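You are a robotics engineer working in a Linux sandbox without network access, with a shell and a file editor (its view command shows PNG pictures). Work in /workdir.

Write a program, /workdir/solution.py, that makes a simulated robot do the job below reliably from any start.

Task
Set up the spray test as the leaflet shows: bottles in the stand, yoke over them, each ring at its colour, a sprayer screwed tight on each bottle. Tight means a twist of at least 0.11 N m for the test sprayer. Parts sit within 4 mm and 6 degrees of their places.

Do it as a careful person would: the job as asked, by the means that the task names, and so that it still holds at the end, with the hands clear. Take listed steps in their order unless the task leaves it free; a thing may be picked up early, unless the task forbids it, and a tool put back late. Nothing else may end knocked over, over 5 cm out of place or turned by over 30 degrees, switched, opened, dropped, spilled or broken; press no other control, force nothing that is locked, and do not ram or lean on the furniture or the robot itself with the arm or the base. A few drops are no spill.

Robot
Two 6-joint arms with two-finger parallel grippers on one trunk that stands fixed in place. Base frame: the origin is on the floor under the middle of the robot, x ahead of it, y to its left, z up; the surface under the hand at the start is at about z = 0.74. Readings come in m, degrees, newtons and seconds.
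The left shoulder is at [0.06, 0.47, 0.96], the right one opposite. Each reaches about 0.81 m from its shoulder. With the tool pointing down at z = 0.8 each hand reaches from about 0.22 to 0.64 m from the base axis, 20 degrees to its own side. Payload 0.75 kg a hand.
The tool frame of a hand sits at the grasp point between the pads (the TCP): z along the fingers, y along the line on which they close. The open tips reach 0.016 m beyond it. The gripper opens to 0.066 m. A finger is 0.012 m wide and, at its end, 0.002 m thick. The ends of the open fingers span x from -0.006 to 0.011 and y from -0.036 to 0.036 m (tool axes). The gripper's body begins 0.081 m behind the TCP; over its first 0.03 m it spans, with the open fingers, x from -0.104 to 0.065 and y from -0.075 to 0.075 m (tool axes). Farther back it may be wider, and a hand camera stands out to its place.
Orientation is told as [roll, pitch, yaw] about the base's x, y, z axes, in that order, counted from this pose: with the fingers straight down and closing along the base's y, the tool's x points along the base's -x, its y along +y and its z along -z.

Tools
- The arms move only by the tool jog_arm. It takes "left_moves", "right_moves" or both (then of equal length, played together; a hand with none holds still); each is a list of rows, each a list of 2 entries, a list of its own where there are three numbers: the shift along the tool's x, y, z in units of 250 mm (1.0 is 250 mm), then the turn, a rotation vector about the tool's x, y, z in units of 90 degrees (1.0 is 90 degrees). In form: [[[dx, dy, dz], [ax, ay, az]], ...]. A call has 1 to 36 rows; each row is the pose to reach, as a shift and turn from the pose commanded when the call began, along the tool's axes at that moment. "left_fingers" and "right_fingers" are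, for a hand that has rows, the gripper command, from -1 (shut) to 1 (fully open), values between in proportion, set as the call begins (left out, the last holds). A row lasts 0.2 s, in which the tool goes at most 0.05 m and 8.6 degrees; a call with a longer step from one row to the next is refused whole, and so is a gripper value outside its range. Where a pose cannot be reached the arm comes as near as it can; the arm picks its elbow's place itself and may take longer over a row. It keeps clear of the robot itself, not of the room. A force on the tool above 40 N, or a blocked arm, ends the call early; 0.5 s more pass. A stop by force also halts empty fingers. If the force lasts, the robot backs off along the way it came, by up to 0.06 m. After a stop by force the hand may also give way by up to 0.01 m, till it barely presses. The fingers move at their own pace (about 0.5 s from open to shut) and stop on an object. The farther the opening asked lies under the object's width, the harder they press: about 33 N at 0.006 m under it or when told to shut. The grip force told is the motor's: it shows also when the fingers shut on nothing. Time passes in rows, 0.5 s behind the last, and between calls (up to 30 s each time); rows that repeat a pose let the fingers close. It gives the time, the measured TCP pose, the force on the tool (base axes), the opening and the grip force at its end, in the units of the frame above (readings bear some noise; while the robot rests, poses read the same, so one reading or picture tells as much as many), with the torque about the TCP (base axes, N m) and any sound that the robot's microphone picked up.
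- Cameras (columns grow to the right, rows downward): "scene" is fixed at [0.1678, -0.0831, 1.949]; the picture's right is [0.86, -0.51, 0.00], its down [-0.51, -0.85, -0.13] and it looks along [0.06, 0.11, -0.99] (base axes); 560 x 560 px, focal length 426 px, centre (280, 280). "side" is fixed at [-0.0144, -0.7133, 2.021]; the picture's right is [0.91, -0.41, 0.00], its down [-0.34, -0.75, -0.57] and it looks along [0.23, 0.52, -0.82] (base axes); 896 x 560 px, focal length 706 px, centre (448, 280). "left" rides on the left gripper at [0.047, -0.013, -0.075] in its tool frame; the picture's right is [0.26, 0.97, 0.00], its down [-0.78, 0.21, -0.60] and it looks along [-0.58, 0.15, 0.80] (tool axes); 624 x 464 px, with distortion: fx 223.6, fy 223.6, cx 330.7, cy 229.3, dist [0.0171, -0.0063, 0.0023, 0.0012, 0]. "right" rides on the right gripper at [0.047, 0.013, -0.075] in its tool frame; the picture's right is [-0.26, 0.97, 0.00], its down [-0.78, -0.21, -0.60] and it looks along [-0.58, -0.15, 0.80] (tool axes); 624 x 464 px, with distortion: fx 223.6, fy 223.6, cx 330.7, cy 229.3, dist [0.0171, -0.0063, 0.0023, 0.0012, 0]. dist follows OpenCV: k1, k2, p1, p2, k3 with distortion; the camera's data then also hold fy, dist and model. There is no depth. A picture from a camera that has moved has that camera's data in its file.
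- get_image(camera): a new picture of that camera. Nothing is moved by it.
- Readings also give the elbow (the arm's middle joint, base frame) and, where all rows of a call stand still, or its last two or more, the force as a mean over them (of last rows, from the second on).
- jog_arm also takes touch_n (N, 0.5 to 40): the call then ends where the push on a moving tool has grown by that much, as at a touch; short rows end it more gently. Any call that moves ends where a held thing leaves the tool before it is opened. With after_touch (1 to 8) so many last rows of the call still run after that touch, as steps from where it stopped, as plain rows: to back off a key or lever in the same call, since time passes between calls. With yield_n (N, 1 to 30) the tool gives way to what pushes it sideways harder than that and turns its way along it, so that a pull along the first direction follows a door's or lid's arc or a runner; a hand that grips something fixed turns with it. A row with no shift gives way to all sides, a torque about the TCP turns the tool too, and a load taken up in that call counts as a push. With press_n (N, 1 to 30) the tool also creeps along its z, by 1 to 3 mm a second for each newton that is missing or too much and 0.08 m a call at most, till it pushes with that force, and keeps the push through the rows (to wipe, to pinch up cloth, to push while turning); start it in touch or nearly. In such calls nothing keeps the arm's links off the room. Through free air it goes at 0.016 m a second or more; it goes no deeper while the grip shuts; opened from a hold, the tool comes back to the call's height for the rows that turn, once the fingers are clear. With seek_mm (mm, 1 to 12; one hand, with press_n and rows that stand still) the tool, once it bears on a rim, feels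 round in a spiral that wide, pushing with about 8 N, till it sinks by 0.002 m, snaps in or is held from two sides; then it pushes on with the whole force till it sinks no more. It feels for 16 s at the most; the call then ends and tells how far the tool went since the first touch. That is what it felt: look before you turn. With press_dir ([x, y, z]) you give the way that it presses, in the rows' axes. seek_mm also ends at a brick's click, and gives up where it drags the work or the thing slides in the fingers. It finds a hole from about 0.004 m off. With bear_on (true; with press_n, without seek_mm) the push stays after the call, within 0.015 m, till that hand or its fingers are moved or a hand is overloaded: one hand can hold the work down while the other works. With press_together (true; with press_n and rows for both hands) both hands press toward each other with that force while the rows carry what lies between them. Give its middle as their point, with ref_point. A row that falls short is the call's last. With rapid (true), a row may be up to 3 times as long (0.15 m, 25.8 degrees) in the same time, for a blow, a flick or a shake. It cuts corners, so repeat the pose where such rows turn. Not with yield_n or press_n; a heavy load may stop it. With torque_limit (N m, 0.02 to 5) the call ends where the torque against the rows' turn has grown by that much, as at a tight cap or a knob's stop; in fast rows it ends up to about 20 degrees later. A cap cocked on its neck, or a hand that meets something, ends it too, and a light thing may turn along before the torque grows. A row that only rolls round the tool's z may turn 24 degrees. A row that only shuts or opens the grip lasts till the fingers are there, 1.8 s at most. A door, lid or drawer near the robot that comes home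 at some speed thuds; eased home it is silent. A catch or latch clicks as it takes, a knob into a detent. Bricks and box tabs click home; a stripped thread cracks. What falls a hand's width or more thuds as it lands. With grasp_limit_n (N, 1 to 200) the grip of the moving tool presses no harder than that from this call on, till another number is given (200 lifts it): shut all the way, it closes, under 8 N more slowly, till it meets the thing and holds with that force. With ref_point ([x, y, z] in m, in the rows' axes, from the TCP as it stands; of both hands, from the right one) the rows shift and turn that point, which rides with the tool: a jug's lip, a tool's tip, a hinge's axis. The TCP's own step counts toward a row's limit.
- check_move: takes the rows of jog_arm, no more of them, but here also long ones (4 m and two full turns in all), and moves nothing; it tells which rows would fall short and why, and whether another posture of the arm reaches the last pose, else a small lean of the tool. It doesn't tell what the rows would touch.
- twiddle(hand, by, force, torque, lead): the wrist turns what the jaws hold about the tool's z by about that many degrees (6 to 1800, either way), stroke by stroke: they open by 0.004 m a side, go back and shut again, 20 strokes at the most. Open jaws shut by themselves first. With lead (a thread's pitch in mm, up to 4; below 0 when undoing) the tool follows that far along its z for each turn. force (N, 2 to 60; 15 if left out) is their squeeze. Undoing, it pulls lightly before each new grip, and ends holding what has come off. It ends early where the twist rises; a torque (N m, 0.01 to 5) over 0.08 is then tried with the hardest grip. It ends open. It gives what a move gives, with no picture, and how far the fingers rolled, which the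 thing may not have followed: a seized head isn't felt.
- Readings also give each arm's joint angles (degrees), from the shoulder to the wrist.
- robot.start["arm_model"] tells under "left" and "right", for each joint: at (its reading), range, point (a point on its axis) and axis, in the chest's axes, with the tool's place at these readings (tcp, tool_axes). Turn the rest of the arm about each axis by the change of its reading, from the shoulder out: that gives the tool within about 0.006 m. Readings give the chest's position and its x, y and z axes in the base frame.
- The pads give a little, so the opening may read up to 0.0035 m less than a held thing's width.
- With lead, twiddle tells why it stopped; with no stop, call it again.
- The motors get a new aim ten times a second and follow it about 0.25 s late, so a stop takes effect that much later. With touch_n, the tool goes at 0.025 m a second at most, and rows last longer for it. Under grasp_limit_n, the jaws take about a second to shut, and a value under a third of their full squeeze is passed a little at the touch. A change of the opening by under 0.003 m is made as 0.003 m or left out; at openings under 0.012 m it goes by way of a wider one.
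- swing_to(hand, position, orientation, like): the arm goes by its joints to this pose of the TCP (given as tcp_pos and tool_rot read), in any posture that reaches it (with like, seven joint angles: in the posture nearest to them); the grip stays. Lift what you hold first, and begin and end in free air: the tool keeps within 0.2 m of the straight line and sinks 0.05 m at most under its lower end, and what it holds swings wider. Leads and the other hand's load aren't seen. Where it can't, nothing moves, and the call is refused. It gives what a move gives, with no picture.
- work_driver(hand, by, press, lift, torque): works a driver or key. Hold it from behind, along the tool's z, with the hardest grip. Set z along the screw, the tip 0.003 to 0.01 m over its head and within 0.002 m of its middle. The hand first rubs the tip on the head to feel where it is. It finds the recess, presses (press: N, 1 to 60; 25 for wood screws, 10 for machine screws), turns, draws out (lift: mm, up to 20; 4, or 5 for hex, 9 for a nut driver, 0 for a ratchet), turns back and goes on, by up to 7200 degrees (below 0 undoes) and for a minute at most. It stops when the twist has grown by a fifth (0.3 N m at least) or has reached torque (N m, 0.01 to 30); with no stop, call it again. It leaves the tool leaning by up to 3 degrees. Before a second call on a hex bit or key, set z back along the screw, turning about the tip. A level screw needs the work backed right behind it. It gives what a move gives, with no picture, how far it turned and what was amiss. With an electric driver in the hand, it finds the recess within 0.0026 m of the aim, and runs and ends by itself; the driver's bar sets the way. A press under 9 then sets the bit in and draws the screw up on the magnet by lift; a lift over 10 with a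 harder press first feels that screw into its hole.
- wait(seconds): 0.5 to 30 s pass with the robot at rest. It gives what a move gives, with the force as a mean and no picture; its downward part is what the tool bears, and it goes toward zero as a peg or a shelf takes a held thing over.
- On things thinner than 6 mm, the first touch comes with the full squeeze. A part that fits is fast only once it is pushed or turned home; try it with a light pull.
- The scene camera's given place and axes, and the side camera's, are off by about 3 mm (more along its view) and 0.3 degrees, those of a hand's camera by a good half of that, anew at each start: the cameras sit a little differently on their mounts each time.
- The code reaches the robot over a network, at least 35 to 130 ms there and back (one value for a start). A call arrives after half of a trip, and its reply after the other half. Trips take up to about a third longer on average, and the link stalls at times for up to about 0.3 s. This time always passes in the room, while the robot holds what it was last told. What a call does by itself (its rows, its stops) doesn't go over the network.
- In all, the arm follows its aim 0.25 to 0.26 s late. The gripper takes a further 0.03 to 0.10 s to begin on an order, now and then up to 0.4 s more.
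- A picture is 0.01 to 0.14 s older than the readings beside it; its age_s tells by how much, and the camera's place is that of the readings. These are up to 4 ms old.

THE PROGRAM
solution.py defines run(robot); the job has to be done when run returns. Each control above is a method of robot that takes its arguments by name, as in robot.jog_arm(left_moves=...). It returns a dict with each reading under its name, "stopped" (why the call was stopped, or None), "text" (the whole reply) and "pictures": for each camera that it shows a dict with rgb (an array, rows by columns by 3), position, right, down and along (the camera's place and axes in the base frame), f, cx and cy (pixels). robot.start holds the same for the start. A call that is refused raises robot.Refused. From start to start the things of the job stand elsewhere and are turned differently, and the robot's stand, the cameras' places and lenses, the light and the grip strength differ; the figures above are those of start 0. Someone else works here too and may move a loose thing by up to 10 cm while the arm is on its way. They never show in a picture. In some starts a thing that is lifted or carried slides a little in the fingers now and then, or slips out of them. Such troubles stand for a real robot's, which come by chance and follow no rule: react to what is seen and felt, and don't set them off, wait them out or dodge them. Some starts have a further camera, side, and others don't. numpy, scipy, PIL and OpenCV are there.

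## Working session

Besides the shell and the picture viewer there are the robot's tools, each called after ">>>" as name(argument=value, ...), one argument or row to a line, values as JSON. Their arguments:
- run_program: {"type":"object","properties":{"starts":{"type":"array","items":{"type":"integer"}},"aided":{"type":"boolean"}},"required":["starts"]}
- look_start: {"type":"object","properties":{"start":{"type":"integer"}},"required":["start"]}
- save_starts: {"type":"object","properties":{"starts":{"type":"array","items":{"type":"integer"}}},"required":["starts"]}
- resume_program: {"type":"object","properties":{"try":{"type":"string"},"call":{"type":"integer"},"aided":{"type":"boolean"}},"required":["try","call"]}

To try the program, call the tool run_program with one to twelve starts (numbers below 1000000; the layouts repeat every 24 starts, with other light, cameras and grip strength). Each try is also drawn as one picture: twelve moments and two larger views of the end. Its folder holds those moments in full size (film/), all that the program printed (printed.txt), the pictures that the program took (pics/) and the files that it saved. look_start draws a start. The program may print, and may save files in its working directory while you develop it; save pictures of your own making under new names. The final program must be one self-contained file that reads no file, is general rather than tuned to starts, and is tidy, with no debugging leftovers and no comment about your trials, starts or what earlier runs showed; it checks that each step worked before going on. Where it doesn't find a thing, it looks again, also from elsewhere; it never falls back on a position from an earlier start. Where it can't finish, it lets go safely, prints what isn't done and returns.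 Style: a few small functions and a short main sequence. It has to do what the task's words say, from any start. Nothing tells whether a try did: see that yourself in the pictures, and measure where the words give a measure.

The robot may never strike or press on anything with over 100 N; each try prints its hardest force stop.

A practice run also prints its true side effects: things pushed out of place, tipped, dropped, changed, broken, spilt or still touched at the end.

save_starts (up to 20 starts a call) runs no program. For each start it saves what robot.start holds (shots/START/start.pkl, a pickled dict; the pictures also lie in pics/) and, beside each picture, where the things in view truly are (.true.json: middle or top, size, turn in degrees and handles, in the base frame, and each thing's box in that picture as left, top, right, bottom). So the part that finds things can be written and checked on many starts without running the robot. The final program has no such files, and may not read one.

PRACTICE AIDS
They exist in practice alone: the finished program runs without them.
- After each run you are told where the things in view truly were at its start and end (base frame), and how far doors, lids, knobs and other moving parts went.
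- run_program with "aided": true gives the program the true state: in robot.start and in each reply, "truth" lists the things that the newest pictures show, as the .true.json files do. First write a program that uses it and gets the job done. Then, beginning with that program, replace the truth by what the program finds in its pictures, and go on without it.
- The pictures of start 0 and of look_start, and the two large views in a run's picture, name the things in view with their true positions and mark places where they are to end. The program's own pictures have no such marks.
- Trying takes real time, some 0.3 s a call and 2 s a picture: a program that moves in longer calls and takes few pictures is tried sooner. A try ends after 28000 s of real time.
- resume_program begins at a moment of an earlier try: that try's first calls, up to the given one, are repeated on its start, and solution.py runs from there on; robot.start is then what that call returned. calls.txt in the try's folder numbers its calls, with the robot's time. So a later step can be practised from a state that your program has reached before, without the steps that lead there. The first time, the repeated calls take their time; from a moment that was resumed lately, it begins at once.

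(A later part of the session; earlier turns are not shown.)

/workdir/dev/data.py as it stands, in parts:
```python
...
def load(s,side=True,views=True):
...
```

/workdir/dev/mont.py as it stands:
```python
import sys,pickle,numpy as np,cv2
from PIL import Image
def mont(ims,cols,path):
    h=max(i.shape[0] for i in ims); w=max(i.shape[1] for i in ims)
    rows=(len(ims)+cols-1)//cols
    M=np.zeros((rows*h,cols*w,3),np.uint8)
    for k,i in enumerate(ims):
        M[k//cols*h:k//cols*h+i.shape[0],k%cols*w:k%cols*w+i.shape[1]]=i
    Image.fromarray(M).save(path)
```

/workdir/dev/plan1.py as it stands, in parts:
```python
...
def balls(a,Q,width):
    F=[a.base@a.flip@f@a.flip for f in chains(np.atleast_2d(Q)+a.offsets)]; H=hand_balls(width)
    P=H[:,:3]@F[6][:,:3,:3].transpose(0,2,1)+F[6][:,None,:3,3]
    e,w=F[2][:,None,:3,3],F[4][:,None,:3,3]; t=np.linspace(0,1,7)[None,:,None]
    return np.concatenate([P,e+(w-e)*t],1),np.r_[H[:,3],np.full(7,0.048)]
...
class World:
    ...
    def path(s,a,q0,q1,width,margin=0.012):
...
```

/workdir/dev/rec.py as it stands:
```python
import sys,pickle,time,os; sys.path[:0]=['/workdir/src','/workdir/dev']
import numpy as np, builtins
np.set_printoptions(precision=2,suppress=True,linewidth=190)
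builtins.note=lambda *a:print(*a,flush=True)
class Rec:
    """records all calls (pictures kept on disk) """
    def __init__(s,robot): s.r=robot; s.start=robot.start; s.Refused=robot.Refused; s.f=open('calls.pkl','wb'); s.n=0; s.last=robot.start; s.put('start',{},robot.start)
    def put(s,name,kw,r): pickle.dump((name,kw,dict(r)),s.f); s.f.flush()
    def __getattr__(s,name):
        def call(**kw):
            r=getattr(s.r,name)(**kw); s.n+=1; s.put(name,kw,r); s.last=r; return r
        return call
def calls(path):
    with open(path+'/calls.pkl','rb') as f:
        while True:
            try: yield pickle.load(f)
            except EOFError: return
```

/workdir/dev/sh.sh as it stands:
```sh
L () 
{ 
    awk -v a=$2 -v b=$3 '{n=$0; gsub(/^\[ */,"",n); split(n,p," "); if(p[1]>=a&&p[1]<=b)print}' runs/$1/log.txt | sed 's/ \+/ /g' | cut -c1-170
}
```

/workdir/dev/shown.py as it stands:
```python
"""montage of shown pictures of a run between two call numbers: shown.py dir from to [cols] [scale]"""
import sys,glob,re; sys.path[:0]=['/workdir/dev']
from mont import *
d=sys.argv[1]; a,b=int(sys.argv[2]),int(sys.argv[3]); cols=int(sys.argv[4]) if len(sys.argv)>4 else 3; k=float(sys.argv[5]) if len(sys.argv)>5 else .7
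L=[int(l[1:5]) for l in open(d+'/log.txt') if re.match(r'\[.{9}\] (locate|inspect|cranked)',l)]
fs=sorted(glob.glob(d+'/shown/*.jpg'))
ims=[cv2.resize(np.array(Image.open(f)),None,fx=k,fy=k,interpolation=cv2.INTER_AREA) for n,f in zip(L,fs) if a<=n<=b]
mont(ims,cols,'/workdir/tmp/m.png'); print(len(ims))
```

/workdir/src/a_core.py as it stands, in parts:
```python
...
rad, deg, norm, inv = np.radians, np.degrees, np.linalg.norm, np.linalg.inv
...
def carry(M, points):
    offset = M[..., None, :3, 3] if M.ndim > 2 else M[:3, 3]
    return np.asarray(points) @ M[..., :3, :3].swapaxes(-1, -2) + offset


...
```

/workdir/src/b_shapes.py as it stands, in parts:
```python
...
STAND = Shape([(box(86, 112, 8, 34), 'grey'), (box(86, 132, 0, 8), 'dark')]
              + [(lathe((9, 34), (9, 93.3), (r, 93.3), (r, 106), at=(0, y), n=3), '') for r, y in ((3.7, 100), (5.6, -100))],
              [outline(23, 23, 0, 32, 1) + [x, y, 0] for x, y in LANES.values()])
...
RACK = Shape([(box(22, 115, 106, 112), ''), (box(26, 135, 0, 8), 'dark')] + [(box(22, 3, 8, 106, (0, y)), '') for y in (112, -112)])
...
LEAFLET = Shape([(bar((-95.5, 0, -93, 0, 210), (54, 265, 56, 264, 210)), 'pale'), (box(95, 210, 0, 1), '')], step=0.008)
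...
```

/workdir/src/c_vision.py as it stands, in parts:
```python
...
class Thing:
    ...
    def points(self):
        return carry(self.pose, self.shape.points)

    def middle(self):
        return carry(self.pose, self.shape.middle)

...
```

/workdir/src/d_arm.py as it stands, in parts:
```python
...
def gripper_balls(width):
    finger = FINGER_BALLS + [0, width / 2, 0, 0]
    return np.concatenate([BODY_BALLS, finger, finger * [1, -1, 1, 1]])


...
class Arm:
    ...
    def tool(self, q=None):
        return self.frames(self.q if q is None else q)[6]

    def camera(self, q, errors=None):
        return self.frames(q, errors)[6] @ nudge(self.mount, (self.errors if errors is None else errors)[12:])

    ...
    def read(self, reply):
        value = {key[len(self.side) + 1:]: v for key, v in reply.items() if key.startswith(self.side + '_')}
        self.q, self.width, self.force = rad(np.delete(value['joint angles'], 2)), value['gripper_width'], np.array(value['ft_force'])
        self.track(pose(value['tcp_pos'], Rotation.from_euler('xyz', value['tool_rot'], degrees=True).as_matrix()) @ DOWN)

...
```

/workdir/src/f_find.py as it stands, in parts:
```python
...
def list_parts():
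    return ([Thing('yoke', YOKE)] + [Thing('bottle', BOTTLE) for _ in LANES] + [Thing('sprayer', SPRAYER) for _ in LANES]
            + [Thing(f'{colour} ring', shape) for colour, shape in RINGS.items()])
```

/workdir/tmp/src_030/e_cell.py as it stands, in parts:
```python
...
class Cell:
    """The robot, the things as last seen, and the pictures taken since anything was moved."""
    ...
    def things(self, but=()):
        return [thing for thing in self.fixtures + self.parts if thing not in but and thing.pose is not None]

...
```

```bash
cd /workdir; export OMP_NUM_THREADS=1 OPENBLAS_NUM_THREADS=1; . dev/sh.sh; L 031_start34 706 727 | head -40; L 031_start34 836 858 | grep -v drift | head -60; ls runs/031_start34/shown | awk -F_ '$1>=706 && $1<=782' | tr '\n' ' '; python dev/shown.py runs/031_start34 706 730 3 0.8
```

```text
[ 706 1573] inspect sprayer share 0.77 count 217 width 30.0 slid [ -3.7 -0.27 -1.94 2.94 0.81 -11.99]
[ 706 1573] deliver goal cost 4.0 [0.33 0.13 0.86]
[ 711 1590] inspect sprayer share 0.77 count 215 width 30.0 slid [ 0.39 0.02 -0.46 1.08 0.11 0.77]
[ 711 1590] drift share 0.58 count 12 [0.32 0.27 0.56]
[ 711 1590] drift yoke share 0.76 count 176 [1.15 1.13 0.28]
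[ 711 1590] drift bottle share 0.00 count 0 [0. 0. 0.]
[ 711 1590] drift green ring share 0.00 count 0 [0. 0. 0.]
[ 711 1590] offset [1.18 1.1 0.25] to mend [ 1.22 -0.48 -3.76] [-0.31 -0.35 1.29]
[ 713 1595] feel miss [-0.02 1.22 0.31] [ 0.22 -0.12 0.2 ] force [0.3 3.8 0.4]
[ 714 1597] feel miss [-0.15 -0.4 -4.17] [-0.35 -0.15 0.21] force [ 1.2 5.6 -0.2]
[ 715 1599] feel miss [0.01 1.13 2.86] [ 0.2 -0.03 0.2 ] force [ 1.6 2.6 -0.9]
[ 716 1601] feel miss [-0.41 0.01 1.68] [-0.05 0.02 0.14] force [-0.2 -2.8 0.3]
[ 717 1603] feel miss [0.22 0.6 5.6 ] [ 0.19 -0.54 0.29] force [-0.7 -2.4 2.4]
[ 717 1603] lowered 0 [ 1.41 1.75 21.92] [ 0.19 -0.54 0.29]
[ 718 1603] inspect sprayer share 0.65 count 143 width 30.0 slid [-0.27 -0.02 0.35 -0.33 -0.33 -0.36]
[ 718 1603] drift share 0.79 count 33 [-0.06 0.88 0.11]
[ 718 1603] drift yoke share 0.78 count 269 [ 0.79 0.5 -0.2 ]
[ 718 1603] drift bottle share 0.97 count 66 [ 0.78 0.52 -1.16]
[ 718 1603] drift green ring share 0.87 count 93 [-0.32 -0.28 -0.08]
[ 718 1603] offset [ 1.02 0.4 -0.46] to mend [-1. -2.06 -6.88] [-0.26 0.99 -0.76]
[ 720 1608] feel miss [ 1.97 2.93 20.73] [ 1.18 -1.2 0.29] force [-1.3 -6.5 7.6]
[ 720 1608] peck [1.27 0.26 0. ] short 20.7
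[ 722 1611] feel miss [ 1.39 1.71 10.1 ] [ 0.62 -0.51 0.25] force [ 0.2 -1.1 2.9]
[ 722 1611] peck [-1.23 0.74 0. ] short 22.5
[ 724 1615] feel miss [1.62 1.06 8.11] [ 0.35 -0.87 0.16] force [0.5 3.1 5.1]
[ 724 1615] peck [ 0.45 -1.52 0. ] short 21.3
[ 726 1619] feel miss [-0.06 1.88 9.66] [ 0.61 -0.8 0.17] force [-0.4 2.3 3.4]
[ 727 1619] inspect sprayer share 0.66 count 140 width 30.0 slid [-0.03 -0.05 0.03 -0.15 0.02 -0.14]
[ 727 1619] lowered 1 [ 1.59 1.14 22.36] [ 0.64 -0.82 0.43]
[ 836 1865] inspect sprayer share 0.81 count 211 width 30.2 slid [ 0.01 -1.21 -0.62 0.93 0.43 -1.02]
[ 836 1865] deliver goal cost 2.1 [0.33 0.13 0.86]
[ 840 1880] inspect sprayer share 0.75 count 193 width 30.2 slid [-0.14 -0.08 -0.08 -0.57 0.53 -0.34]
[ 840 1880] offset [0. 0.06 0.05] to mend [-1.14 -2.41 -8.96] [-0.19 0.1 -0.63]
[ 842 1885] feel miss [ 2.69 1.32 25.92] [ 2.07 -1.49 -0.01] force [ 0.2 -0.4 8.7]
[ 842 1885] lowered 0 [ 2.88 1.63 119.88] [ 2.07 -1.49 -0.01]
[ 843 1885] inspect sprayer share 0.83 count 192 width 30.2 slid [-1.09 -0.14 0.56 -0.08 4.74 -0.21]
[ 843 1885] offset [-0.06 -0. -0.1 ] to mend [-3.14 -2.21 -7.65] [ 1.35 -1.73 -0.33]
[ 845 1889] feel miss [ 3.18 0.83 25.69] [ 1.95 -1.6 -0.18] force [ 0.3 -0.2 9.7]
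[ 845 1889] lowered 0 [ 3.32 1.02 119.53] [ 1.95 -1.6 -0.18]
[ 846 1889] inspect sprayer share 0.78 count 189 width 30.0 slid [-0.97 -0.1 0.22 -0.34 4.56 -0.04]
[ 846 1889] offset [0. 0. 0.] to mend [-3.24 -1.72 -7.41] [ 1.16 -1.66 -0.42]
[ 848 1893] feel miss [0.95 1.41 7.95] [ 0.84 -0.53 0.1 ] force [-0.3 1. 0.6]
[ 848 1893] lowered 0 [ 0.99 1.5 101.69] [ 0.84 -0.53 0.1 ]
[ 850 1895] inspect sprayer share 0.78 count 173 width 30.0 slid [-1.04 -0.16 0.76 -0.67 4.45 -0.15]
[ 850 1895] offset [0. 0. 0.] to mend [-1.85 -2.72 4.8 ] [ 2.67 -2.75 -0.96]
[ 852 1900] feel miss [0.55 1.02 6.23] [ 0.64 -0.39 0.19] force [-0.5 1.5 5.5]
[ 852 1900] lowered 0 [ 0.56 1.09 99.94] [ 0.64 -0.39 0.19]
[ 854 1902] inspect sprayer share 0.84 count 171 width 30.0 slid [-0.97 -0.15 -0.96 -1.02 5.39 0.73]
[ 854 1902] offset [ 0.2 -0.19 -0.21] to mend [ 0.79 -1.6 5.64] [ 2.96 -4.07 -1.56]
[ 856 1906] feel miss [0.19 0. 7.44] [ 0.65 -0.68 0.02] force [ 0.1 -1.4 4.1]
[ 856 1906] lowered 0 [ 0.43 -0.15 100.96] [ 0.65 -0.68 0.02]
[ 858 1909] deliver spot cost 8.2 [ 0.52 -0.44 0.76]
5
```

View /workdir/tmp/m.png

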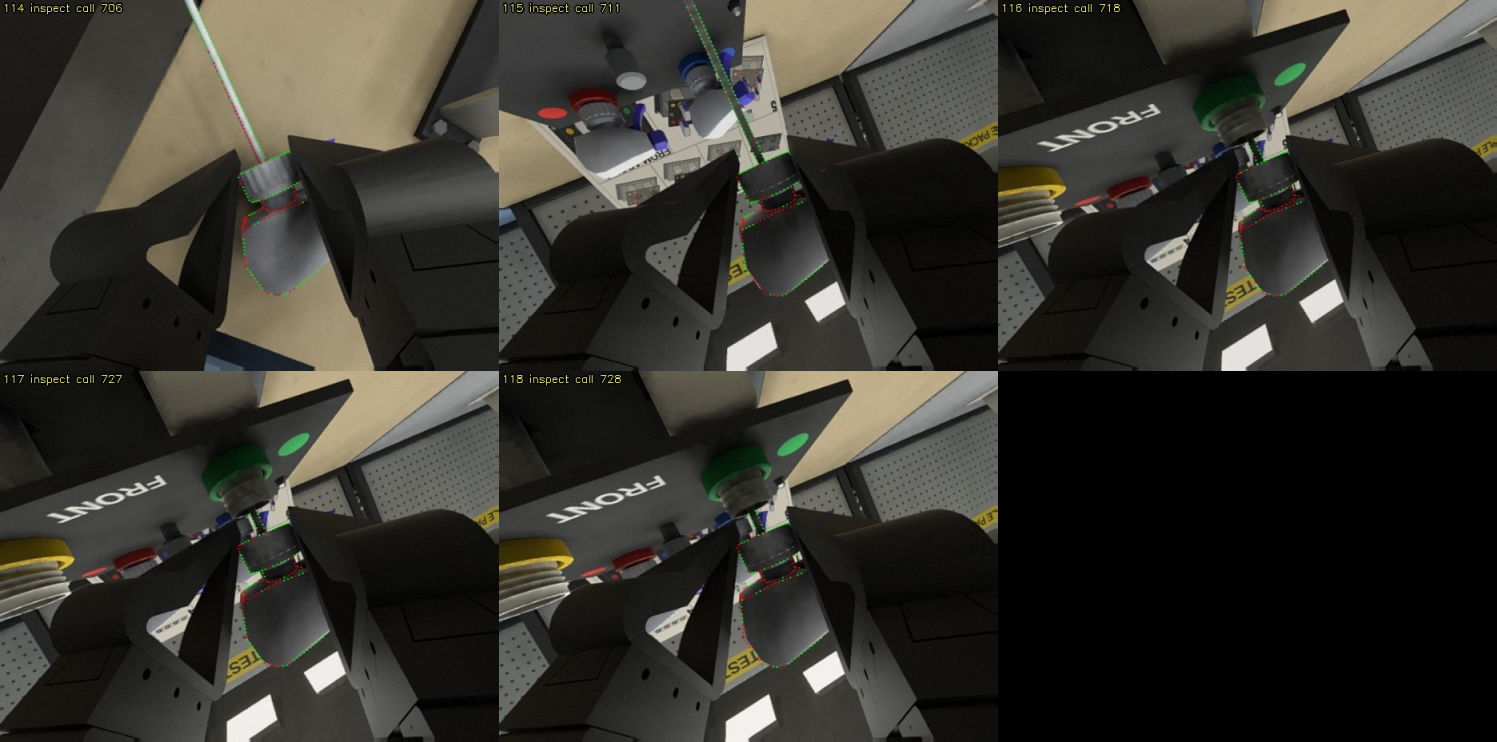

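```bash
cd /workdir; export OMP_NUM_THREADS=1 OPENBLAS_NUM_THREADS=1; cat > tmp/t41.py <<'E'
import sys,pickle,numpy as np
np.set_printoptions(precision=3,suppress=True,linewidth=160)
def calls(path):
    with open(path+'/calls.pkl','rb') as f:
        while True:
            try: yield pickle.load(f)
            except EOFError: return
a,b=int(sys.argv[2]),int(sys.argv[3])
for n,(nm,k,r) in enumerate(calls('runs/'+sys.argv[1])):
    if n>b: break
    if n>=a and nm!='get_image':
        h='left' if 'left_moves' in k else 'right'
        print(n,nm,h,r[h+'_joint angles'],r[h+'_tcp_pos'],r[h+'_elbow'],r[h+'_ft_force'],r[h+'_ft_torque'],r.get('stopped'))
E
python tmp/t41.py 031_start34 712 726; python tmp/t41.py 031_start34 838 857; grep -n "LIMITS\|PLATFORM" src/a_core.py src/b_shapes.py; ls runs/031_start34/film | head -20
```

```text
712 jog_arm right [78.3, 42.7, 0.0, 61.4, -65.5, 49.5, 96.7] [0.3269, 0.137, 0.9745] [0.11, -0.2279, 1.1401] [0.4, 1.6, 0.3] [0.01, 0.01, -0.03] None
713 jog_arm right [78.3, 44.0, 0.0, 62.9, -68.0, 48.3, 100.3] [0.3272, 0.1375, 0.9558] [0.1109, -0.2241, 1.134] [0.3, 3.8, 0.4] [-0.04, 0.02, -0.03] None
714 jog_arm right [78.3, 45.5, 0.0, 64.7, -70.5, 47.3, 103.7] [0.327, 0.1361, 0.9319] [0.1122, -0.2202, 1.1279] [1.2, 5.6, -0.2] [-0.04, 0.03, -0.08] None
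715 jog_arm right [78.3, 46.7, 0.0, 65.0, -72.0, 46.5, 106.3] [0.3271, 0.1377, 0.9195] [0.1129, -0.216, 1.1219] [1.6, 2.6, -0.9] [-0.01, -0.03, 0.0] None
716 jog_arm right [78.3, 48.4, 0.0, 65.9, -74.2, 45.8, 109.4] [0.3266, 0.1367, 0.8989] [0.114, -0.2121, 1.115] [-0.2, -2.8, 0.3] [0.05, -0.01, 0.04] None
717 jog_arm right [78.3, 50.0, 0.0, 66.3, -77.0, 45.2, 112.7] [0.3271, 0.1374, 0.8834] [0.1138, -0.207, 1.107] [-0.7, -2.4, 2.4] [-0.09, -0.04, -0.04] None
719 jog_arm right [78.3, 50.1, 0.0, 66.0, -76.3, 45.6, 112.3] [0.3267, 0.137, 0.8833] [0.1138, -0.207, 1.107] [0.1, 1.4, 1.9] [-0.06, -0.07, -0.02] None
720 jog_arm right [78.3, 50.6, 0.0, 65.9, -78.1, 45.3, 114.5] [0.3282, 0.1389, 0.8818] [0.1149, -0.206, 1.1051] [-1.3, -6.5, 7.6] [-0.08, -0.1, 0.02] None
721 jog_arm right [78.2, 49.7, 0.0, 65.9, -75.1, 45.7, 111.3] [0.3273, 0.136, 0.885] [0.115, -0.208, 1.1081] [0.1, 2.4, 0.1] [-0.03, -0.04, 0.01] None
722 jog_arm right [78.1, 50.2, 0.0, 65.7, -76.4, 45.2, 112.6] [0.329, 0.1379, 0.8835] [0.1149, -0.207, 1.106] [0.2, -1.1, 2.9] [-0.02, -0.03, 0.05] None
723 jog_arm right [78.4, 49.5, 0.0, 65.8, -75.0, 45.5, 111.4] [0.3258, 0.1376, 0.8887] [0.1141, -0.209, 1.1102] [0.7, 4.1, 0.0] [0.01, 0.06, 0.03] None
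724 jog_arm right [78.4, 50.3, 0.0, 65.8, -76.7, 45.7, 112.8] [0.3267, 0.1378, 0.8824] [0.114, -0.2069, 1.1059] [0.5, 3.1, 5.1] [-0.11, -0.1, -0.03] None
725 jog_arm right [78.4, 49.5, 0.0, 66.3, -75.0, 45.7, 111.2] [0.3252, 0.1352, 0.8848] [0.1141, -0.209, 1.1101] [-0.3, -1.2, -0.3] [0.01, 0.02, 0.06] None
726 jog_arm right [78.4, 49.9, 0.0, 66.6, -77.1, 45.5, 113.5] [0.3267, 0.1364, 0.8834] [0.114, -0.2081, 1.1079] [-0.4, 2.3, 3.4] [-0.06, 0.0, -0.06] None
838 jog_arm right [73.7, 32.6, 0.0, 80.8, -94.0, 26.1, 103.1] [0.3278, 0.1332, 0.9957] [0.12, -0.2671, 1.1811] [-0.6, -0.1, 0.1] [-0.02, -0.02, -0.03] None
839 jog_arm right [73.8, 33.8, 0.0, 81.4, -99.5, 26.5, 109.2] [0.3279, 0.1353, 0.9856] [0.121, -0.2618, 1.1759] [-1.4, -1.1, 2.7] [-0.1, -0.02, -0.03] None
841 jog_arm right [74.0, 33.8, 0.0, 81.8, -101.1, 27.3, 111.2] [0.3267, 0.1346, 0.9852] [0.1202, -0.2622, 1.176] [-1.2, -1.0, 3.7] [0.02, -0.04, 0.0] None
842 jog_arm right [73.9, 34.4, 0.0, 82.5, -107.0, 28.2, 117.2] [0.329, 0.135, 0.9841] [0.1211, -0.2599, 1.1739] [0.2, -0.4, 8.7] [-0.07, -0.01, -0.01] None
844 jog_arm right [74.5, 34.7, 0.0, 84.1, -115.4, 31.2, 125.4] [0.3251, 0.1349, 0.9845] [0.119, -0.2579, 1.1728] [0.1, 0.8, 2.9] [-0.1, 0.08, -0.02] None
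845 jog_arm right [74.2, 35.3, 0.0, 84.5, -119.0, 32.4, 129.1] [0.328, 0.1344, 0.983] [0.1201, -0.2559, 1.1699] [0.3, -0.2, 9.7] [0.03, -0.09, -0.11] None
847 jog_arm right [74.9, 35.7, 0.0, 85.6, -123.9, 35.7, 133.9] [0.3235, 0.1342, 0.9836] [0.118, -0.2538, 1.169] [-0.8, 0.0, 2.0] [-0.06, 0.04, 0.03] None
848 jog_arm right [74.7, 38.0, 0.0, 85.9, -127.1, 37.2, 137.9] [0.3249, 0.1351, 0.9645] [0.121, -0.2469, 1.1599] [-0.3, 1.0, 0.6] [0.03, -0.04, -0.07] None
849 jog_arm right [74.7, 37.4, 0.0, 85.3, -125.5, 36.3, 135.9] [0.3253, 0.136, 0.9713] [0.1198, -0.2489, 1.1622] [0.2, -0.2, -0.9] [0.04, -0.04, -0.02] None
851 jog_arm right [75.4, 38.1, 0.0, 86.6, -129.5, 40.6, 139.9] [0.321, 0.1339, 0.9702] [0.1189, -0.2459, 1.159] [-1.3, -1.5, -1.1] [0.06, -0.04, -0.01] None
852 jog_arm right [75.2, 39.7, 0.0, 86.6, -132.3, 42.6, 143.2] [0.3232, 0.1345, 0.9619] [0.1212, -0.241, 1.1531] [-0.5, 1.5, 5.5] [0.12, -0.02, -0.02] None
853 jog_arm right [75.1, 38.9, 0.0, 86.3, -131.3, 41.5, 141.5] [0.3235, 0.135, 0.9683] [0.12, -0.243, 1.156] [-0.7, -0.2, -0.8] [-0.03, 0.01, 0.01] None
855 jog_arm right [75.6, 40.7, 0.0, 86.3, -134.7, 47.4, 144.3] [0.3229, 0.1344, 0.9695] [0.1202, -0.2369, 1.1489] [0.9, 0.6, -1.3] [-0.06, 0.12, 0.0] None
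856 jog_arm right [75.6, 42.2, 0.0, 86.2, -136.4, 49.5, 146.3] [0.323, 0.1343, 0.962] [0.1211, -0.2322, 1.1419] [0.1, -1.4, 4.1] [-0.03, 0.06, 0.0] None
857 jog_arm right [75.5, 40.9, 0.0, 86.2, -136.0, 48.4, 145.3] [0.3238, 0.1346, 0.973] [0.1198, -0.236, 1.148] [-0.9, -0.6, 0.0] [-0.02, 0.06, 0.03] None
src/a_core.py:92:LIMITS = rad([[-95, 120], [-85, 66], [28, 168], [-165, 165], [12, 119], [-168, 168]])
src/b_shapes.py:132:PLATFORM = Shape([(box(210, 606, 767, 830, (-33, 0)), '')], step=0.1)
00_0s.png
01_72s.png
02_224s.png
03_389s.png
04_675s.png
05_999s.png
06_1361s.png
07_1993s.png
08_2326s.png
09_2716s.png
10_3054s.png
11_3445s.png
```

View /workdir/runs/031_start34/film/07_1993s.png

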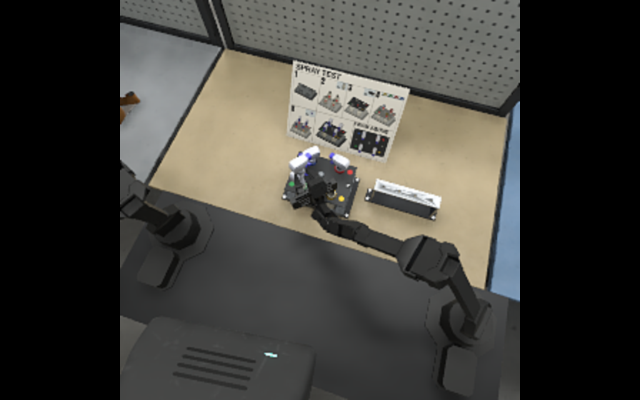

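View /workdir/start0/pics/000_side.png

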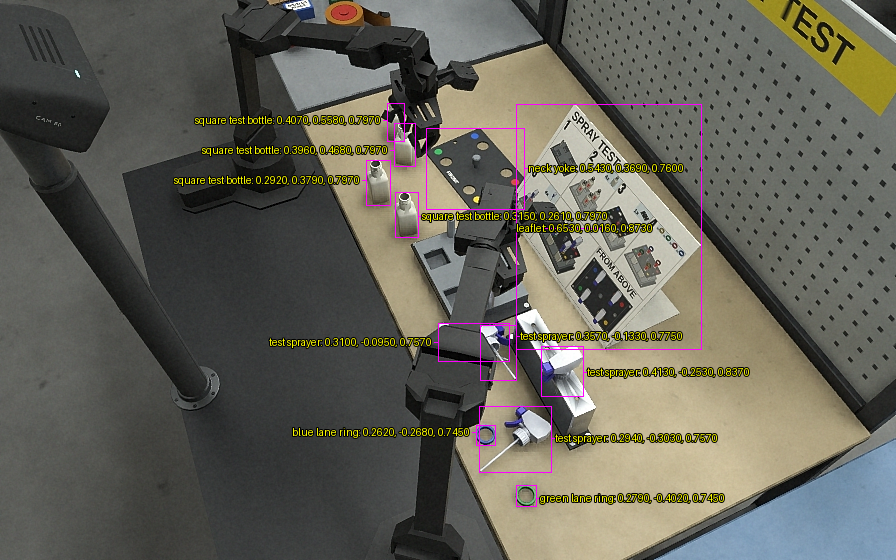

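```bash
cd /workdir; export OMP_NUM_THREADS=1 OPENBLAS_NUM_THREADS=1; python dev/shown.py runs/031_start34 836 857 3 0.8
```

```text
6
```

View /workdir/tmp/m.png

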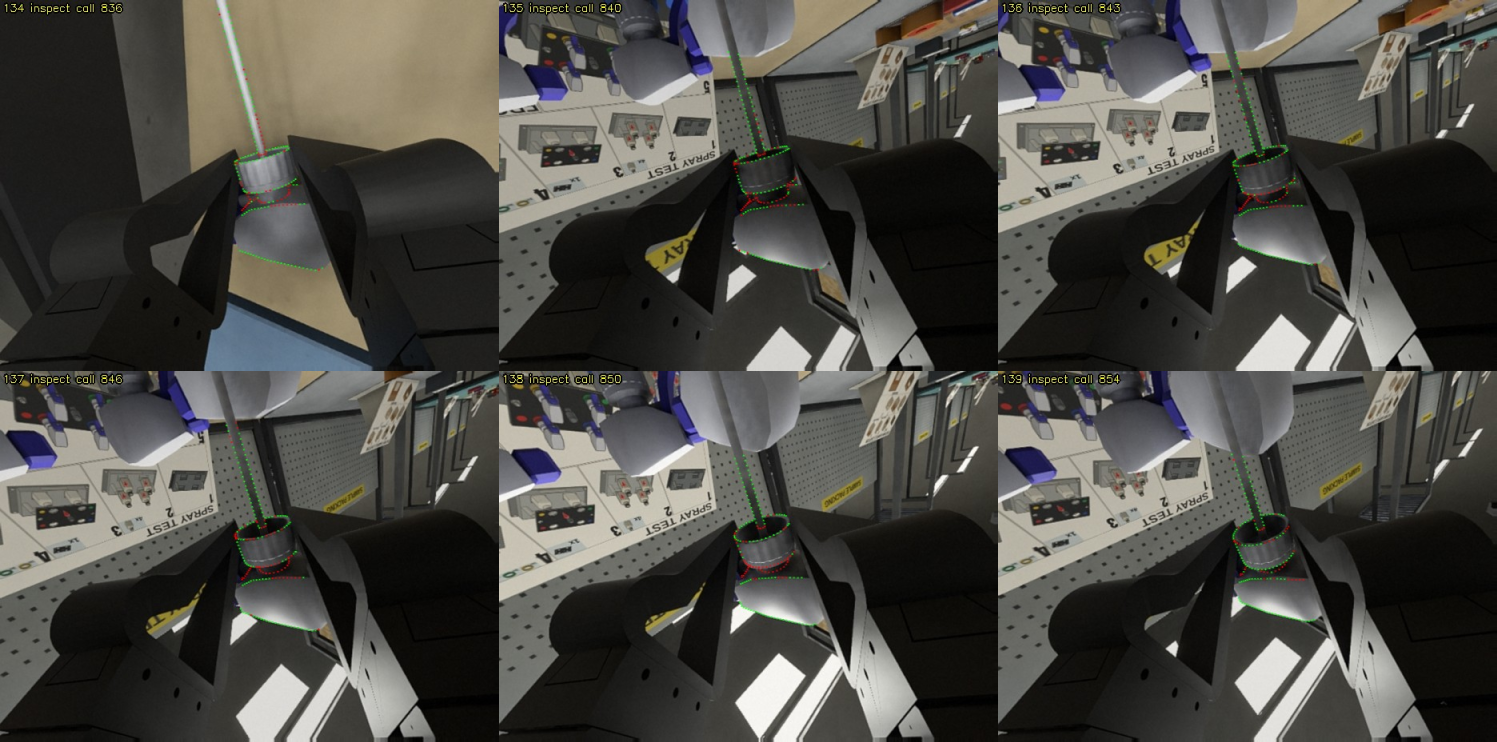

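```bash
cd /workdir; export OMP_NUM_THREADS=1 OPENBLAS_NUM_THREADS=1; ls runs/031_start34/state_* | sed 's/.*state_//' | tr '\n' ' '; cat dev/hooks.py; . dev/sh.sh;  L 031_start34 769 825 | grep -v drift | cut -c1-150; python dev/shown.py runs/031_start34 757 805 4 0.6
```

```text
0073.pkl 0101.pkl 0129.pkl 0149.pkl 0170.pkl 0190.pkl 0210.pkl 0230.pkl 0250.pkl 0271.pkl 0295.pkl 0316.pkl 0348.pkl 0368.pkl 0388.pkl 0408.pkl 0429.pkl 0448.pkl 0468.pkl 0489.pkl 0522.pkl 0542.pkl 0565.pkl 0593.pkl 0634.pkl 0661.pkl 0697.pkl 0805.pkl 0825.pkl 0869.pkl 0912.pkl 0955.pkl 0999.pkl 1051.pkl 1096.pkl 1140.pkl 1182.pkl 1200.pkl 1297.pkl 1315.pkl 1338.pkl 1368.pkl 1407.pkl 1435.pkl 1470.pkl 1489.pkl 1490.pkl """development hooks: note / show / judge, and a recording robot"""
import sys,builtins,time,pickle,os; sys.path[:0]=['/workdir/src','/workdir/dev']
import numpy as np
from rec import Rec
import viz
from viz import overlay,label
from PIL import Image
from a_core import *
T0,LIMIT=time.time(),2700
class Watch(Rec):
    def __init__(s,robot): s.truth={}; s.clock=0; super().__init__(robot)
    def put(s,name,kw,r):
        super().put(name,kw,r); s.clock=r.get('clock',s.clock)
        if time.time()-T0>LIMIT: raise SystemError('real time is up')
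        if name!='get_image' and name!='start':
            for l in r['text'].split('\n'):
                if any(w in l for w in('sound','hear','thud','click','crack','left the','slip')) and 'sound' in l.lower() or r['stopped'] and 'stop' in l.lower(): note('   !! call',s.n,l[:200])
            if r['stopped']: note('   !! call',s.n,'stopped',r['stopped'])
        if r.get('truth'): s.truth=r['truth']
def install(robot):
    import shutil; shutil.copytree('/workdir/src','src',dirs_exist_ok=True,ignore=shutil.ignore_patterns('__pycache__'))
    log=open('log.txt','w'); os.makedirs('shown',exist_ok=True); n=[0]; holder=[]
    def note(*a):
        w=holder[0] if holder else None
        print('[%4d %4.0f]'%((w.n,w.clock) if w else (0,0)),*a,file=log,flush=True)
    def show(tag,view,things,others):
        n[0]+=1; im=label(overlay(view,things,[o for o in others if o.pose is not None],crop=1,zoom=1),'%d %s call %d'%(n[0],tag,holder[0].n))
        Image.fromarray(im).save('shown/%03d.jpg'%n[0],quality=90)
    def judge(cell,final=False):
        pickle.dump(dict(errors=[a.errors for a in cell.arms],fixed=cell.fixed,tints=cell.tints,fixtures=[f.pose for f in cell.fixtures],bias=[a.bias for a in cell.arms],
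            parts=[(p.name,p.pose,p.last,p.turned,p.tight) for p in cell.parts]),open('state_%04d.pkl'%holder[0].n,'wb'))
        if final: note('cpu',time.process_time())
    builtins.note,builtins.show,builtins.judge=note,show,judge
    holder.append(Watch(robot)); return holder[0]
[ 769 1694] inspect sprayer share 0.65 count 144 width 30.0 slid [-0.3 -0.03 0.13 0.13 -0.4 0.16]
[ 769 1694] offset [ 1.12 0.7 -0.5 ] to mend [ 0.53 0.33 -5.57] [-0.4 0.72 0.01]
[ 771 1698] feel miss [ 2.61 2.53 19.86] [ 1.45 -1.19 0.05] force [-2. -5.9 7.9]
[ 771 1698] peck [1.06 0.75 0. ] short 19.9
[ 773 1702] feel miss [0.37 1.01 6.4 ] [ 0.38 -0.16 -0.1 ] force [-0.3 -0.9 0.4]
[ 773 1702] peck [-1.43 0.18 0. ] short 18.3
[ 775 1706] feel miss [ 0.72 -1.69 -3.01] [-0.57 0.39 -0.16] force [-0.1 -0.5 2.3]
[ 776 1707] feel miss [2.03 1.44 8.87] [ 1.2 -0.13 -0.27] force [1.2 0.1 0.1]
[ 776 1707] peck [ 1.02 -1.21 0. ] short 8.9
[ 778 1711] feel miss [-0.04 0.57 8.09] [ 0.62 -0.19 -0.01] force [-1. -2.9 3.6]
[ 779 1711] inspect sprayer share 0.65 count 95 width 30.0 slid [ 11.15 1.48 12.99 18.99 -73.76 -17.49]
[ 779 1711] lowered 1 [2.85 4.59 2.19] [ 31.65 -68.24 -22.61]
[ 781 1720] inspect sprayer share 0.66 count 100 width 30.0 slid [-11.58 -4.25 20.59 0.29 0.03 -4.18]
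[ 781 1720] offset [ 0.4 1.04 -0.02] to mend [-22.87 -17.11 0.28] [-31.27 70.59 19.11]
[ 781 1720] setback the right arm cannot go straight there
[ 782 1726] deliver back cost inf [ 0.29 -0.44 0.76]
[ 782 1726] setback the right arm cannot reach there
[ 782 1726] deliver back cost inf [ 0.29 -0.44 0.76]
[ 782 1726] setback the right arm cannot reach there
[ 782 1726] SETBACK the sprayer cannot be put down
[ 783 1737] feel miss [-0.41 0.11 -3.69] [-0.41 0.26 0.23] force [ 1. -0.2 -0.3]
[ 784 1739] feel miss [-0.18 1.31 -2.03] [-0.05 0.13 0.29] force [ 0.3 1.3 -0.7]
[ 785 1741] feel miss [-0.69 -0.51 -5.5 ] [-0.16 0.52 0.01] force [ 0.5 1.6 -1.2]
[ 786 1744] feel miss [-1.41 -1.89 -7.34] [-0.74 0.6 0.04] force [-0.1 0.2 -0.2]
[ 787 1746] feel miss [-0.68 -1.17 -5.68] [-0.52 0.39 0.03] force [-0.5 0.4 -0.9]
[ 788 1748] feel miss [-1.55 -1.76 -7.62] [-0.6 0.45 0.15] force [-0.6 0.3 -1. ]
[ 789 1750] feel miss [-0.52 -2.37 -5.49] [-0.39 0.34 -0.23] force [-0.2 2. -0.8]
[ 790 1752] feel miss [-0.09 -0.64 2.89] [ 0.01 -0.12 -0.04] force [-1.4 -2.8 4.3]
[ 791 1754] feel miss [ 3.49 4. 17.84] [ 1.48 -1. -0.01] force [ 0.6 -1.6 8.3]
[ 805 1797] recall sprayer
[ 805 1797] sprayer anchor [0.37 0.17 0.9 ]
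[ 805 1797] credible? [0.33 0.14 0.85] share 0.69 agreement 0.29 views 4.2
[ 805 1797] === move sprayer green right grip 4 cost 10.2 tilt 40/48 [ 0.19 -0.19 0.81] [ 0.32 -0.43 0.76]
[ 808 1811] locate sprayer share 0.70 count 246 [ 1.31 -1.25 -0.07] [-1.31 0.66 -0.57]
[ 810 1816] feel miss [2.02 0.34 0.99] [ 0.25 -0.4 -0.27] force [0.6 1.9 0.6]
[ 811 1818] feel miss [1.08 1.14 1.72] [ 0.22 -0.31 -0.1 ] force [0.2 1.2 0.1]
[ 812 1819] shut 2.7 lift 0.02
[ 814 1821] inspect sprayer share 0.90 count 29 width 2.7 slid [ 0.3 -0.03 -0.63 -0.04 1.11 0.23]
[ 814 1821] deliver spot cost 7.4 [ 0.28 -0.4 0.76]
[ 818 1834] inspect sprayer share 0.69 count 29 width 2.9 slid [ 0.03 0.02 0.11 0.08 -0.29 0.18]
[ 818 1834] offset [0. 0. 0.] to mend [-0.12 -0.06 -0.02] [0.11 0.14 0.14]
[ 820 1837] feel miss [-0.63 -0.36 -0.37] [-0.15 0.14 -0.04] force [-0.3 -1.6 -0.9]
[ 821 1839] feel miss [-0.33 -0.75 -0.62] [-0.23 -0. -0.01] force [ 1. 1.3 -2.4]
[ 822 1839] inspect sprayer share 0.79 count 29 width 2.9 slid [ 0.15 0.01 -0.15 0.11 -0.12 0.48]
[ 822 1839] lowered 0 [-0.47 -1.01 1.92] [-0.21 -0.04 -0.03]
[ 825 1843] locate sprayer share 0.78 count 268 [-0.56 0.31 -0.8 ] [ 1.12 -0.19 3.09]
[ 825 1843] === move sprayer green right grip 1 cost 3.4 tilt 25/70 [ 0.27 -0.39 0.76] [0.33 0.13 0.86]
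5
```

View /workdir/tmp/m.png

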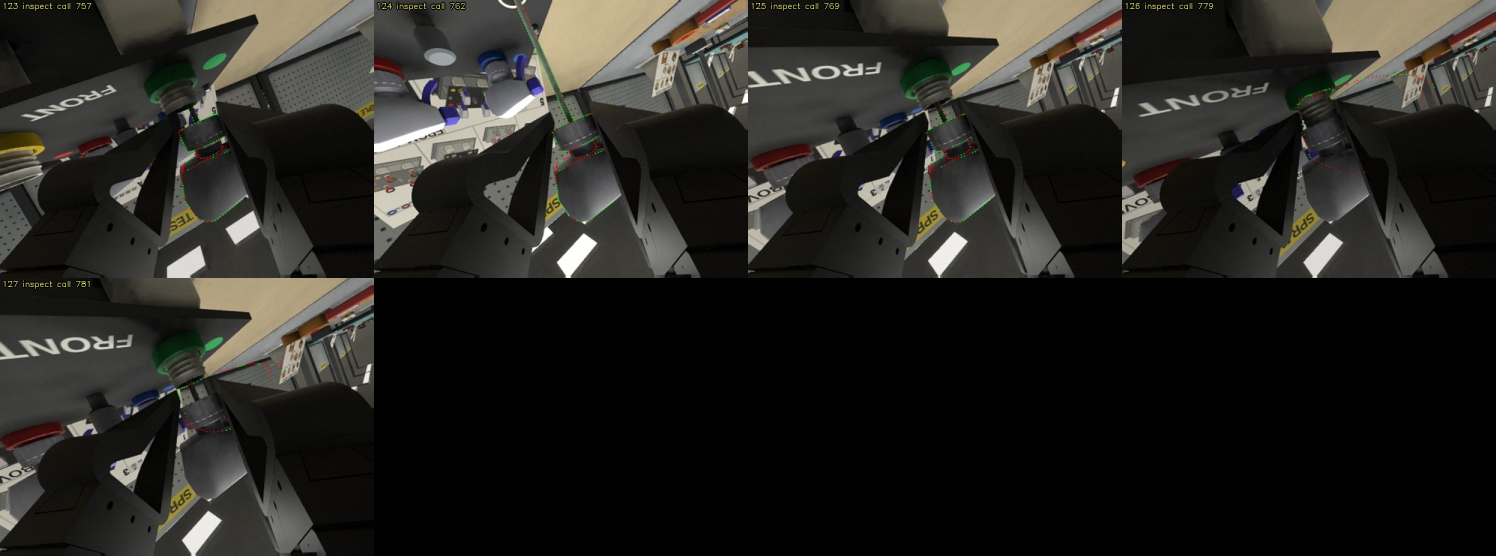

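```bash
cd /workdir; export OMP_NUM_THREADS=1 OPENBLAS_NUM_THREADS=1; cat > tmp/t42.py <<'E'
import sys,builtins,pickle; sys.path[:0]=['/workdir/src','/workdir/dev']
builtins.note=builtins.show=builtins.judge=lambda *a:None
from j_main import *
np.set_printoptions(precision=1,suppress=True,linewidth=160)
def calls(path):
    with open(path+'/calls.pkl','rb') as f:
        while True:
            try: yield pickle.load(f)
            except EOFError: return
run=sys.argv[1]; st=pickle.load(open(f'runs/{run}/state_{int(sys.argv[2]):04d}.pkl','rb')); ns=list(map(int,sys.argv[3:]))
it=calls('runs/'+run)
class R: start=next(it)[2]
cell=Cell(R); cell.parts=list_parts()
for a,e in zip(cell.arms,st['errors']): a.errors=e
cell.fixtures=[Thing(n,s,M) for n,s,M in zip(('stand','rack','leaflet'),(STAND,RACK,LEAFLET),st['fixtures'])]; cell.stand=cell.fixtures[0]
for p,(n,M,*_) in zip(cell.parts,st['parts']): p.pose=M
for n,(nm,k,r) in enumerate(it,1):
    if n in ns:
        a=cell.arms[0 if 'left_moves' in k else 1]; a.read(r); T=a.tool(); balls=gripper_balls(a.width)
        print(n,'tool',T[:3,3]*1000,'down in tool',-T[2,:3]*100, 'cam',(inv(T)@a.camera(a.q))[:3,3]*1000)
        for t in cell.things():
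            P=carry(inv(T),t.points()); d=norm(P[:,None]-balls[:,:3],axis=2)-balls[:,3]; i,j=np.unravel_index(d.argmin(),d.shape)
            if d.min()<0.03: print('   ',t.name,t.middle()[:2]*1000,'gap %.1f'%(d.min()*1000),'pt',P[i]*1000,'ball',balls[j]*1000)
    if n>max(ns): break
E
python tmp/t42.py 031_start34 697 717 720 722 724 730 740 750 771 773 776 778; grep -n "PALM\|FINGER" src/b_shapes.py; sed -n 120,132p src/b_shapes.py
```

```text
717 tool [325.9 131.8 881.4] down in tool [ 85.7 -20.6  47.3] cam [ 48.   13.1 -77.8]
    yoke [385.4  78.8] gap 24.3 pt [ 27.7 -24.1  28.1] ball [  7.5 -16.5  14.    1.5]
    bottle [331.2 132.6] gap -0.0 pt [  8.9 -16.5  13.6] ball [  7.5 -16.5  14.    1.5]
    green ring [331.2 132.6] gap 14.6 pt [ 20.1 -21.1  22.8] ball [  7.5 -16.5  14.    1.5]
720 tool [327.1 133.3 879.8] down in tool [ 85.8 -22.1  46.3] cam [ 48.   13.1 -77.8]
    yoke [385.4  78.8] gap 22.6 pt [ 26.8 -25.3  25.4] ball [  7.5 -16.5  14.    1.5]
    bottle [331.2 132.6] gap -0.5 pt [  8.  -17.3  11.2] ball [  6.9 -17.4  10.    2.1]
    green ring [331.2 132.6] gap 12.9 pt [ 19.2 -22.1  20.2] ball [  7.5 -16.5  14.    1.5]
722 tool [327.8 132.4 881.5] down in tool [ 85.2 -21.6  47.7] cam [ 48.   13.1 -77.8]
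    yoke [385.4  78.8] gap 24.1 pt [ 28.4 -24.3  26.6] ball [  7.5 -16.5  14.    1.5]
    bottle [331.2 132.6] gap 1.4 pt [  9.7 -16.5  12.1] ball [  7.5 -16.5  14.    1.5]
    green ring [331.2 132.6] gap 14.4 pt [ 20.8 -21.2  21.3] ball [  7.5 -16.5  14.    1.5]
724 tool [325.5 132.2 880.4] down in tool [ 85.5 -20.9  47.4] cam [ 48.   13.1 -77.8]
    yoke [385.4  78.8] gap 23.3 pt [ 26.5 -24.4  27.9] ball [  7.5 -16.5  14.    1.5]
    bottle [331.2 132.6] gap -0.8 pt [  7.7 -16.8  13.4] ball [  7.5 -16.5  14.    1.5]
    green ring [331.2 132.6] gap 13.6 pt [ 18.9 -21.4  22.6] ball [  7.5 -16.5  14.    1.5]
730 tool [326.7 133.6 879.3] down in tool [ 85.8 -20.3  47.1] cam [ 48.   13.1 -77.8]
    yoke [385.4  78.8] gap 22.4 pt [ 26.6 -25.   25.5] ball [  7.5 -16.5  14.    1.5]
    bottle [331.2 132.6] gap -0.7 pt [  7.8 -17.5  11.1] ball [  6.9 -17.4  10.    2.1]
    green ring [331.2 132.6] gap 12.7 pt [ 19.  -22.   20.2] ball [  7.5 -16.5  14.    1.5]
740 tool [326.7 133.2 879.1] down in tool [ 86.3 -21.   46. ] cam [ 48.   13.1 -77.8]
    yoke [385.4  78.8] gap 22.1 pt [ 26.5 -24.9  25.2] ball [  7.5 -16.5  14.    1.5]
    bottle [331.2 132.6] gap -0.8 pt [  7.5 -17.2  11.1] ball [  6.9 -17.4  10.    2.1]
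    green ring [331.2 132.6] gap 12.4 pt [ 18.9 -21.8  20. ] ball [  7.5 -16.5  14.    1.5]
750 tool [327.2 134.  878.6] down in tool [ 85.8 -21.1  46.8] cam [ 48.   13.1 -77.8]
    yoke [385.4  78.8] gap 21.7 pt [ 26.1 -25.4  24.5] ball [  7.5 -16.5  14.    1.5]
    bottle [331.2 132.6] gap -1.6 pt [  7.3 -17.6  10.2] ball [  6.9 -17.4  10.    2.1]
    green ring [331.2 132.6] gap 12.0 pt [ 18.5 -22.3  19.3] ball [  7.5 -16.5  14.    1.5]
771 tool [329.5 130.7 878.9] down in tool [ 86.5 -20.3  45.8] cam [ 48.   13.1 -77.8]
    yoke [385.4  78.8] gap 21.8 pt [ 27.3 -22.5  24.8] ball [  7.5 -16.5  14.    1.5]
    bottle [331.2 132.6] gap 1.5 pt [  8.5 -14.5  11.3] ball [  6.9 -17.4  10.    2.1]
    bottle [331.6  24.6] gap 16.8 pt [ 38.  -70.8 -70.9] ball [ 12. -60. -93.  19.]
    green ring [331.2 132.6] gap 12.0 pt [ 19.6 -20.5  18.5] ball [  7.5 -16.5  14.    1.5]
773 tool [328.3 129.9 877.3] down in tool [ 85.3 -20.2  48.1] cam [ 48.   13.1 -77.8]
    yoke [385.4  78.8] gap 20.1 pt [ 25.3 -23.1  24.3] ball [  7.5 -16.5  14.    1.5]
    bottle [331.2 132.6] gap 0.8 pt [  9.7 -16.1  14.5] ball [  7.5 -16.5  14.    1.5]
    bottle [331.6  24.6] gap 17.9 pt [ 37.5 -71.4 -69. ] ball [ 12. -60. -93.  19.]
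    green ring [331.2 132.6] gap 10.2 pt [ 17.  -20.4  19.6] ball [  7.5 -16.5  14.    1.5]
776 tool [327.5 129.8 867.9] down in tool [ 85.6 -21.2  47.2] cam [ 48.   13.1 -77.8]
    yoke [385.4  78.8] gap 10.9 pt [ 16.8 -22.   20. ] ball [  7.5 -16.5  14.    1.5]
    bottle [331.2 132.6] gap -0.2 pt [  5.8 -16.1   9.3] ball [  6.9 -17.4  10.    2.1]
    bottle [331.6  24.6] gap 7.8 pt [ 27.6 -69.9 -73.6] ball [ 12. -60. -93.  19.]
    green ring [331.2 132.6] gap 1.6 pt [  8.5 -19.1  15.4] ball [  7.5 -16.5  14.    1.5]
    yellow ring [331.7  24.6] gap 20.8 pt [ 42.8 -70.9 -70.2] ball [ 12. -60. -93.  19.]
778 tool [327.9 127.5 867.1] down in tool [ 85.4 -20.5  47.8] cam [ 48.   13.1 -77.8]
    yoke [385.4  78.8] gap 10.0 pt [ 15.9 -19.8  21.1] ball [  7.5 -16.5  14.    1.5]
    bottle [331.2 132.6] gap 0.8 pt [  7.5 -14.7  12.6] ball [  7.5 -16.5  14.    1.5]
    bottle [331.6  24.6] gap 7.9 pt [ 28.2 -70.3 -74.2] ball [ 12. -60. -93.  19.]
    green ring [331.2 132.6] gap 1.0 pt [  7.6 -17.   16.5] ball [  7.5 -16.5  14.    1.5]
    yellow ring [331.7  24.6] gap 21.2 pt [ 43.2 -71.9 -70.6] ball [ 12. -60. -93.  19.]
127:FINGER = Shape([(np.array([[(x0, y0, z), (x1, y0, z), (x1, y1, z), (x0, y1, z)] for z, x0, x1, y0, y1 in (
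129:PALM = Shape([(box(33, 78, -112, -79, (-2, 0)), ''), (box(34, 32, -215, -112), ''), (box(44, 24, -145, -98, (-75, 0)), ''),
SPRAYER = Shape([(bar(*((x, low, x, high, w) for x, low, high, w in (
    (-30.6, 43.7, 44.3, 10.4), (-27.2, 34.7, 60.4, 12), (-23.8, 25.4, 62, 12.7), (-18.4, 25.2, 64.6, 13.6), (-6, 24.4, 62, 13.8),
    (9.8, 25.6, 58.6, 13.5), (21, 31.3, 56.2, 11.7), (29, 34, 54.7, 10.3)))), 'white'),
    (lathe((15.7, 0), (15.7, 15.8), (9.2, 15.8), (9.2, 24.5)), 'white'),
    (lathe((2, -95), (2, 0), n=2), 'white'),
    (np.array([outline(9.1, 9.1, 4.1, x, 2) for x in (31, 44)])[..., ::-1] + [0, 0, 43.8], 'purple'),
    (bar((19.7, 29, 25.4, 31, 7.3), (23.9, 17, 29, 19, 7.3), (29.8, 8, 33.3, 11, 7.3), (35.5, 2.3, 40.6, 3.7, 7.3)), 'purple')], step=0.003)
FINGER = Shape([(np.array([[(x0, y0, z), (x1, y0, z), (x1, y1, z), (x0, y1, z)] for z, x0, x1, y0, y1 in (
    (16, -5, 10, -1, 4), (0, -9, 12, 0, 10), (-25, -19, 19, 2, 23), (-58, -31, 31, 4, 31), (-77, -32, 32, 4, 31))], float), '')], step=0.03)
PALM = Shape([(box(33, 78, -112, -79, (-2, 0)), ''), (box(34, 32, -215, -112), ''), (box(44, 24, -145, -98, (-75, 0)), ''),
              (box(22, 28, -135, -92, (52, 0)), '')], step=0.03)
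LIMB = Shape([(box(45, 55, -30, 330), '')], step=0.05)
PLATFORM = Shape([(box(210, 606, 767, 830, (-33, 0)), '')], step=0.1)
```

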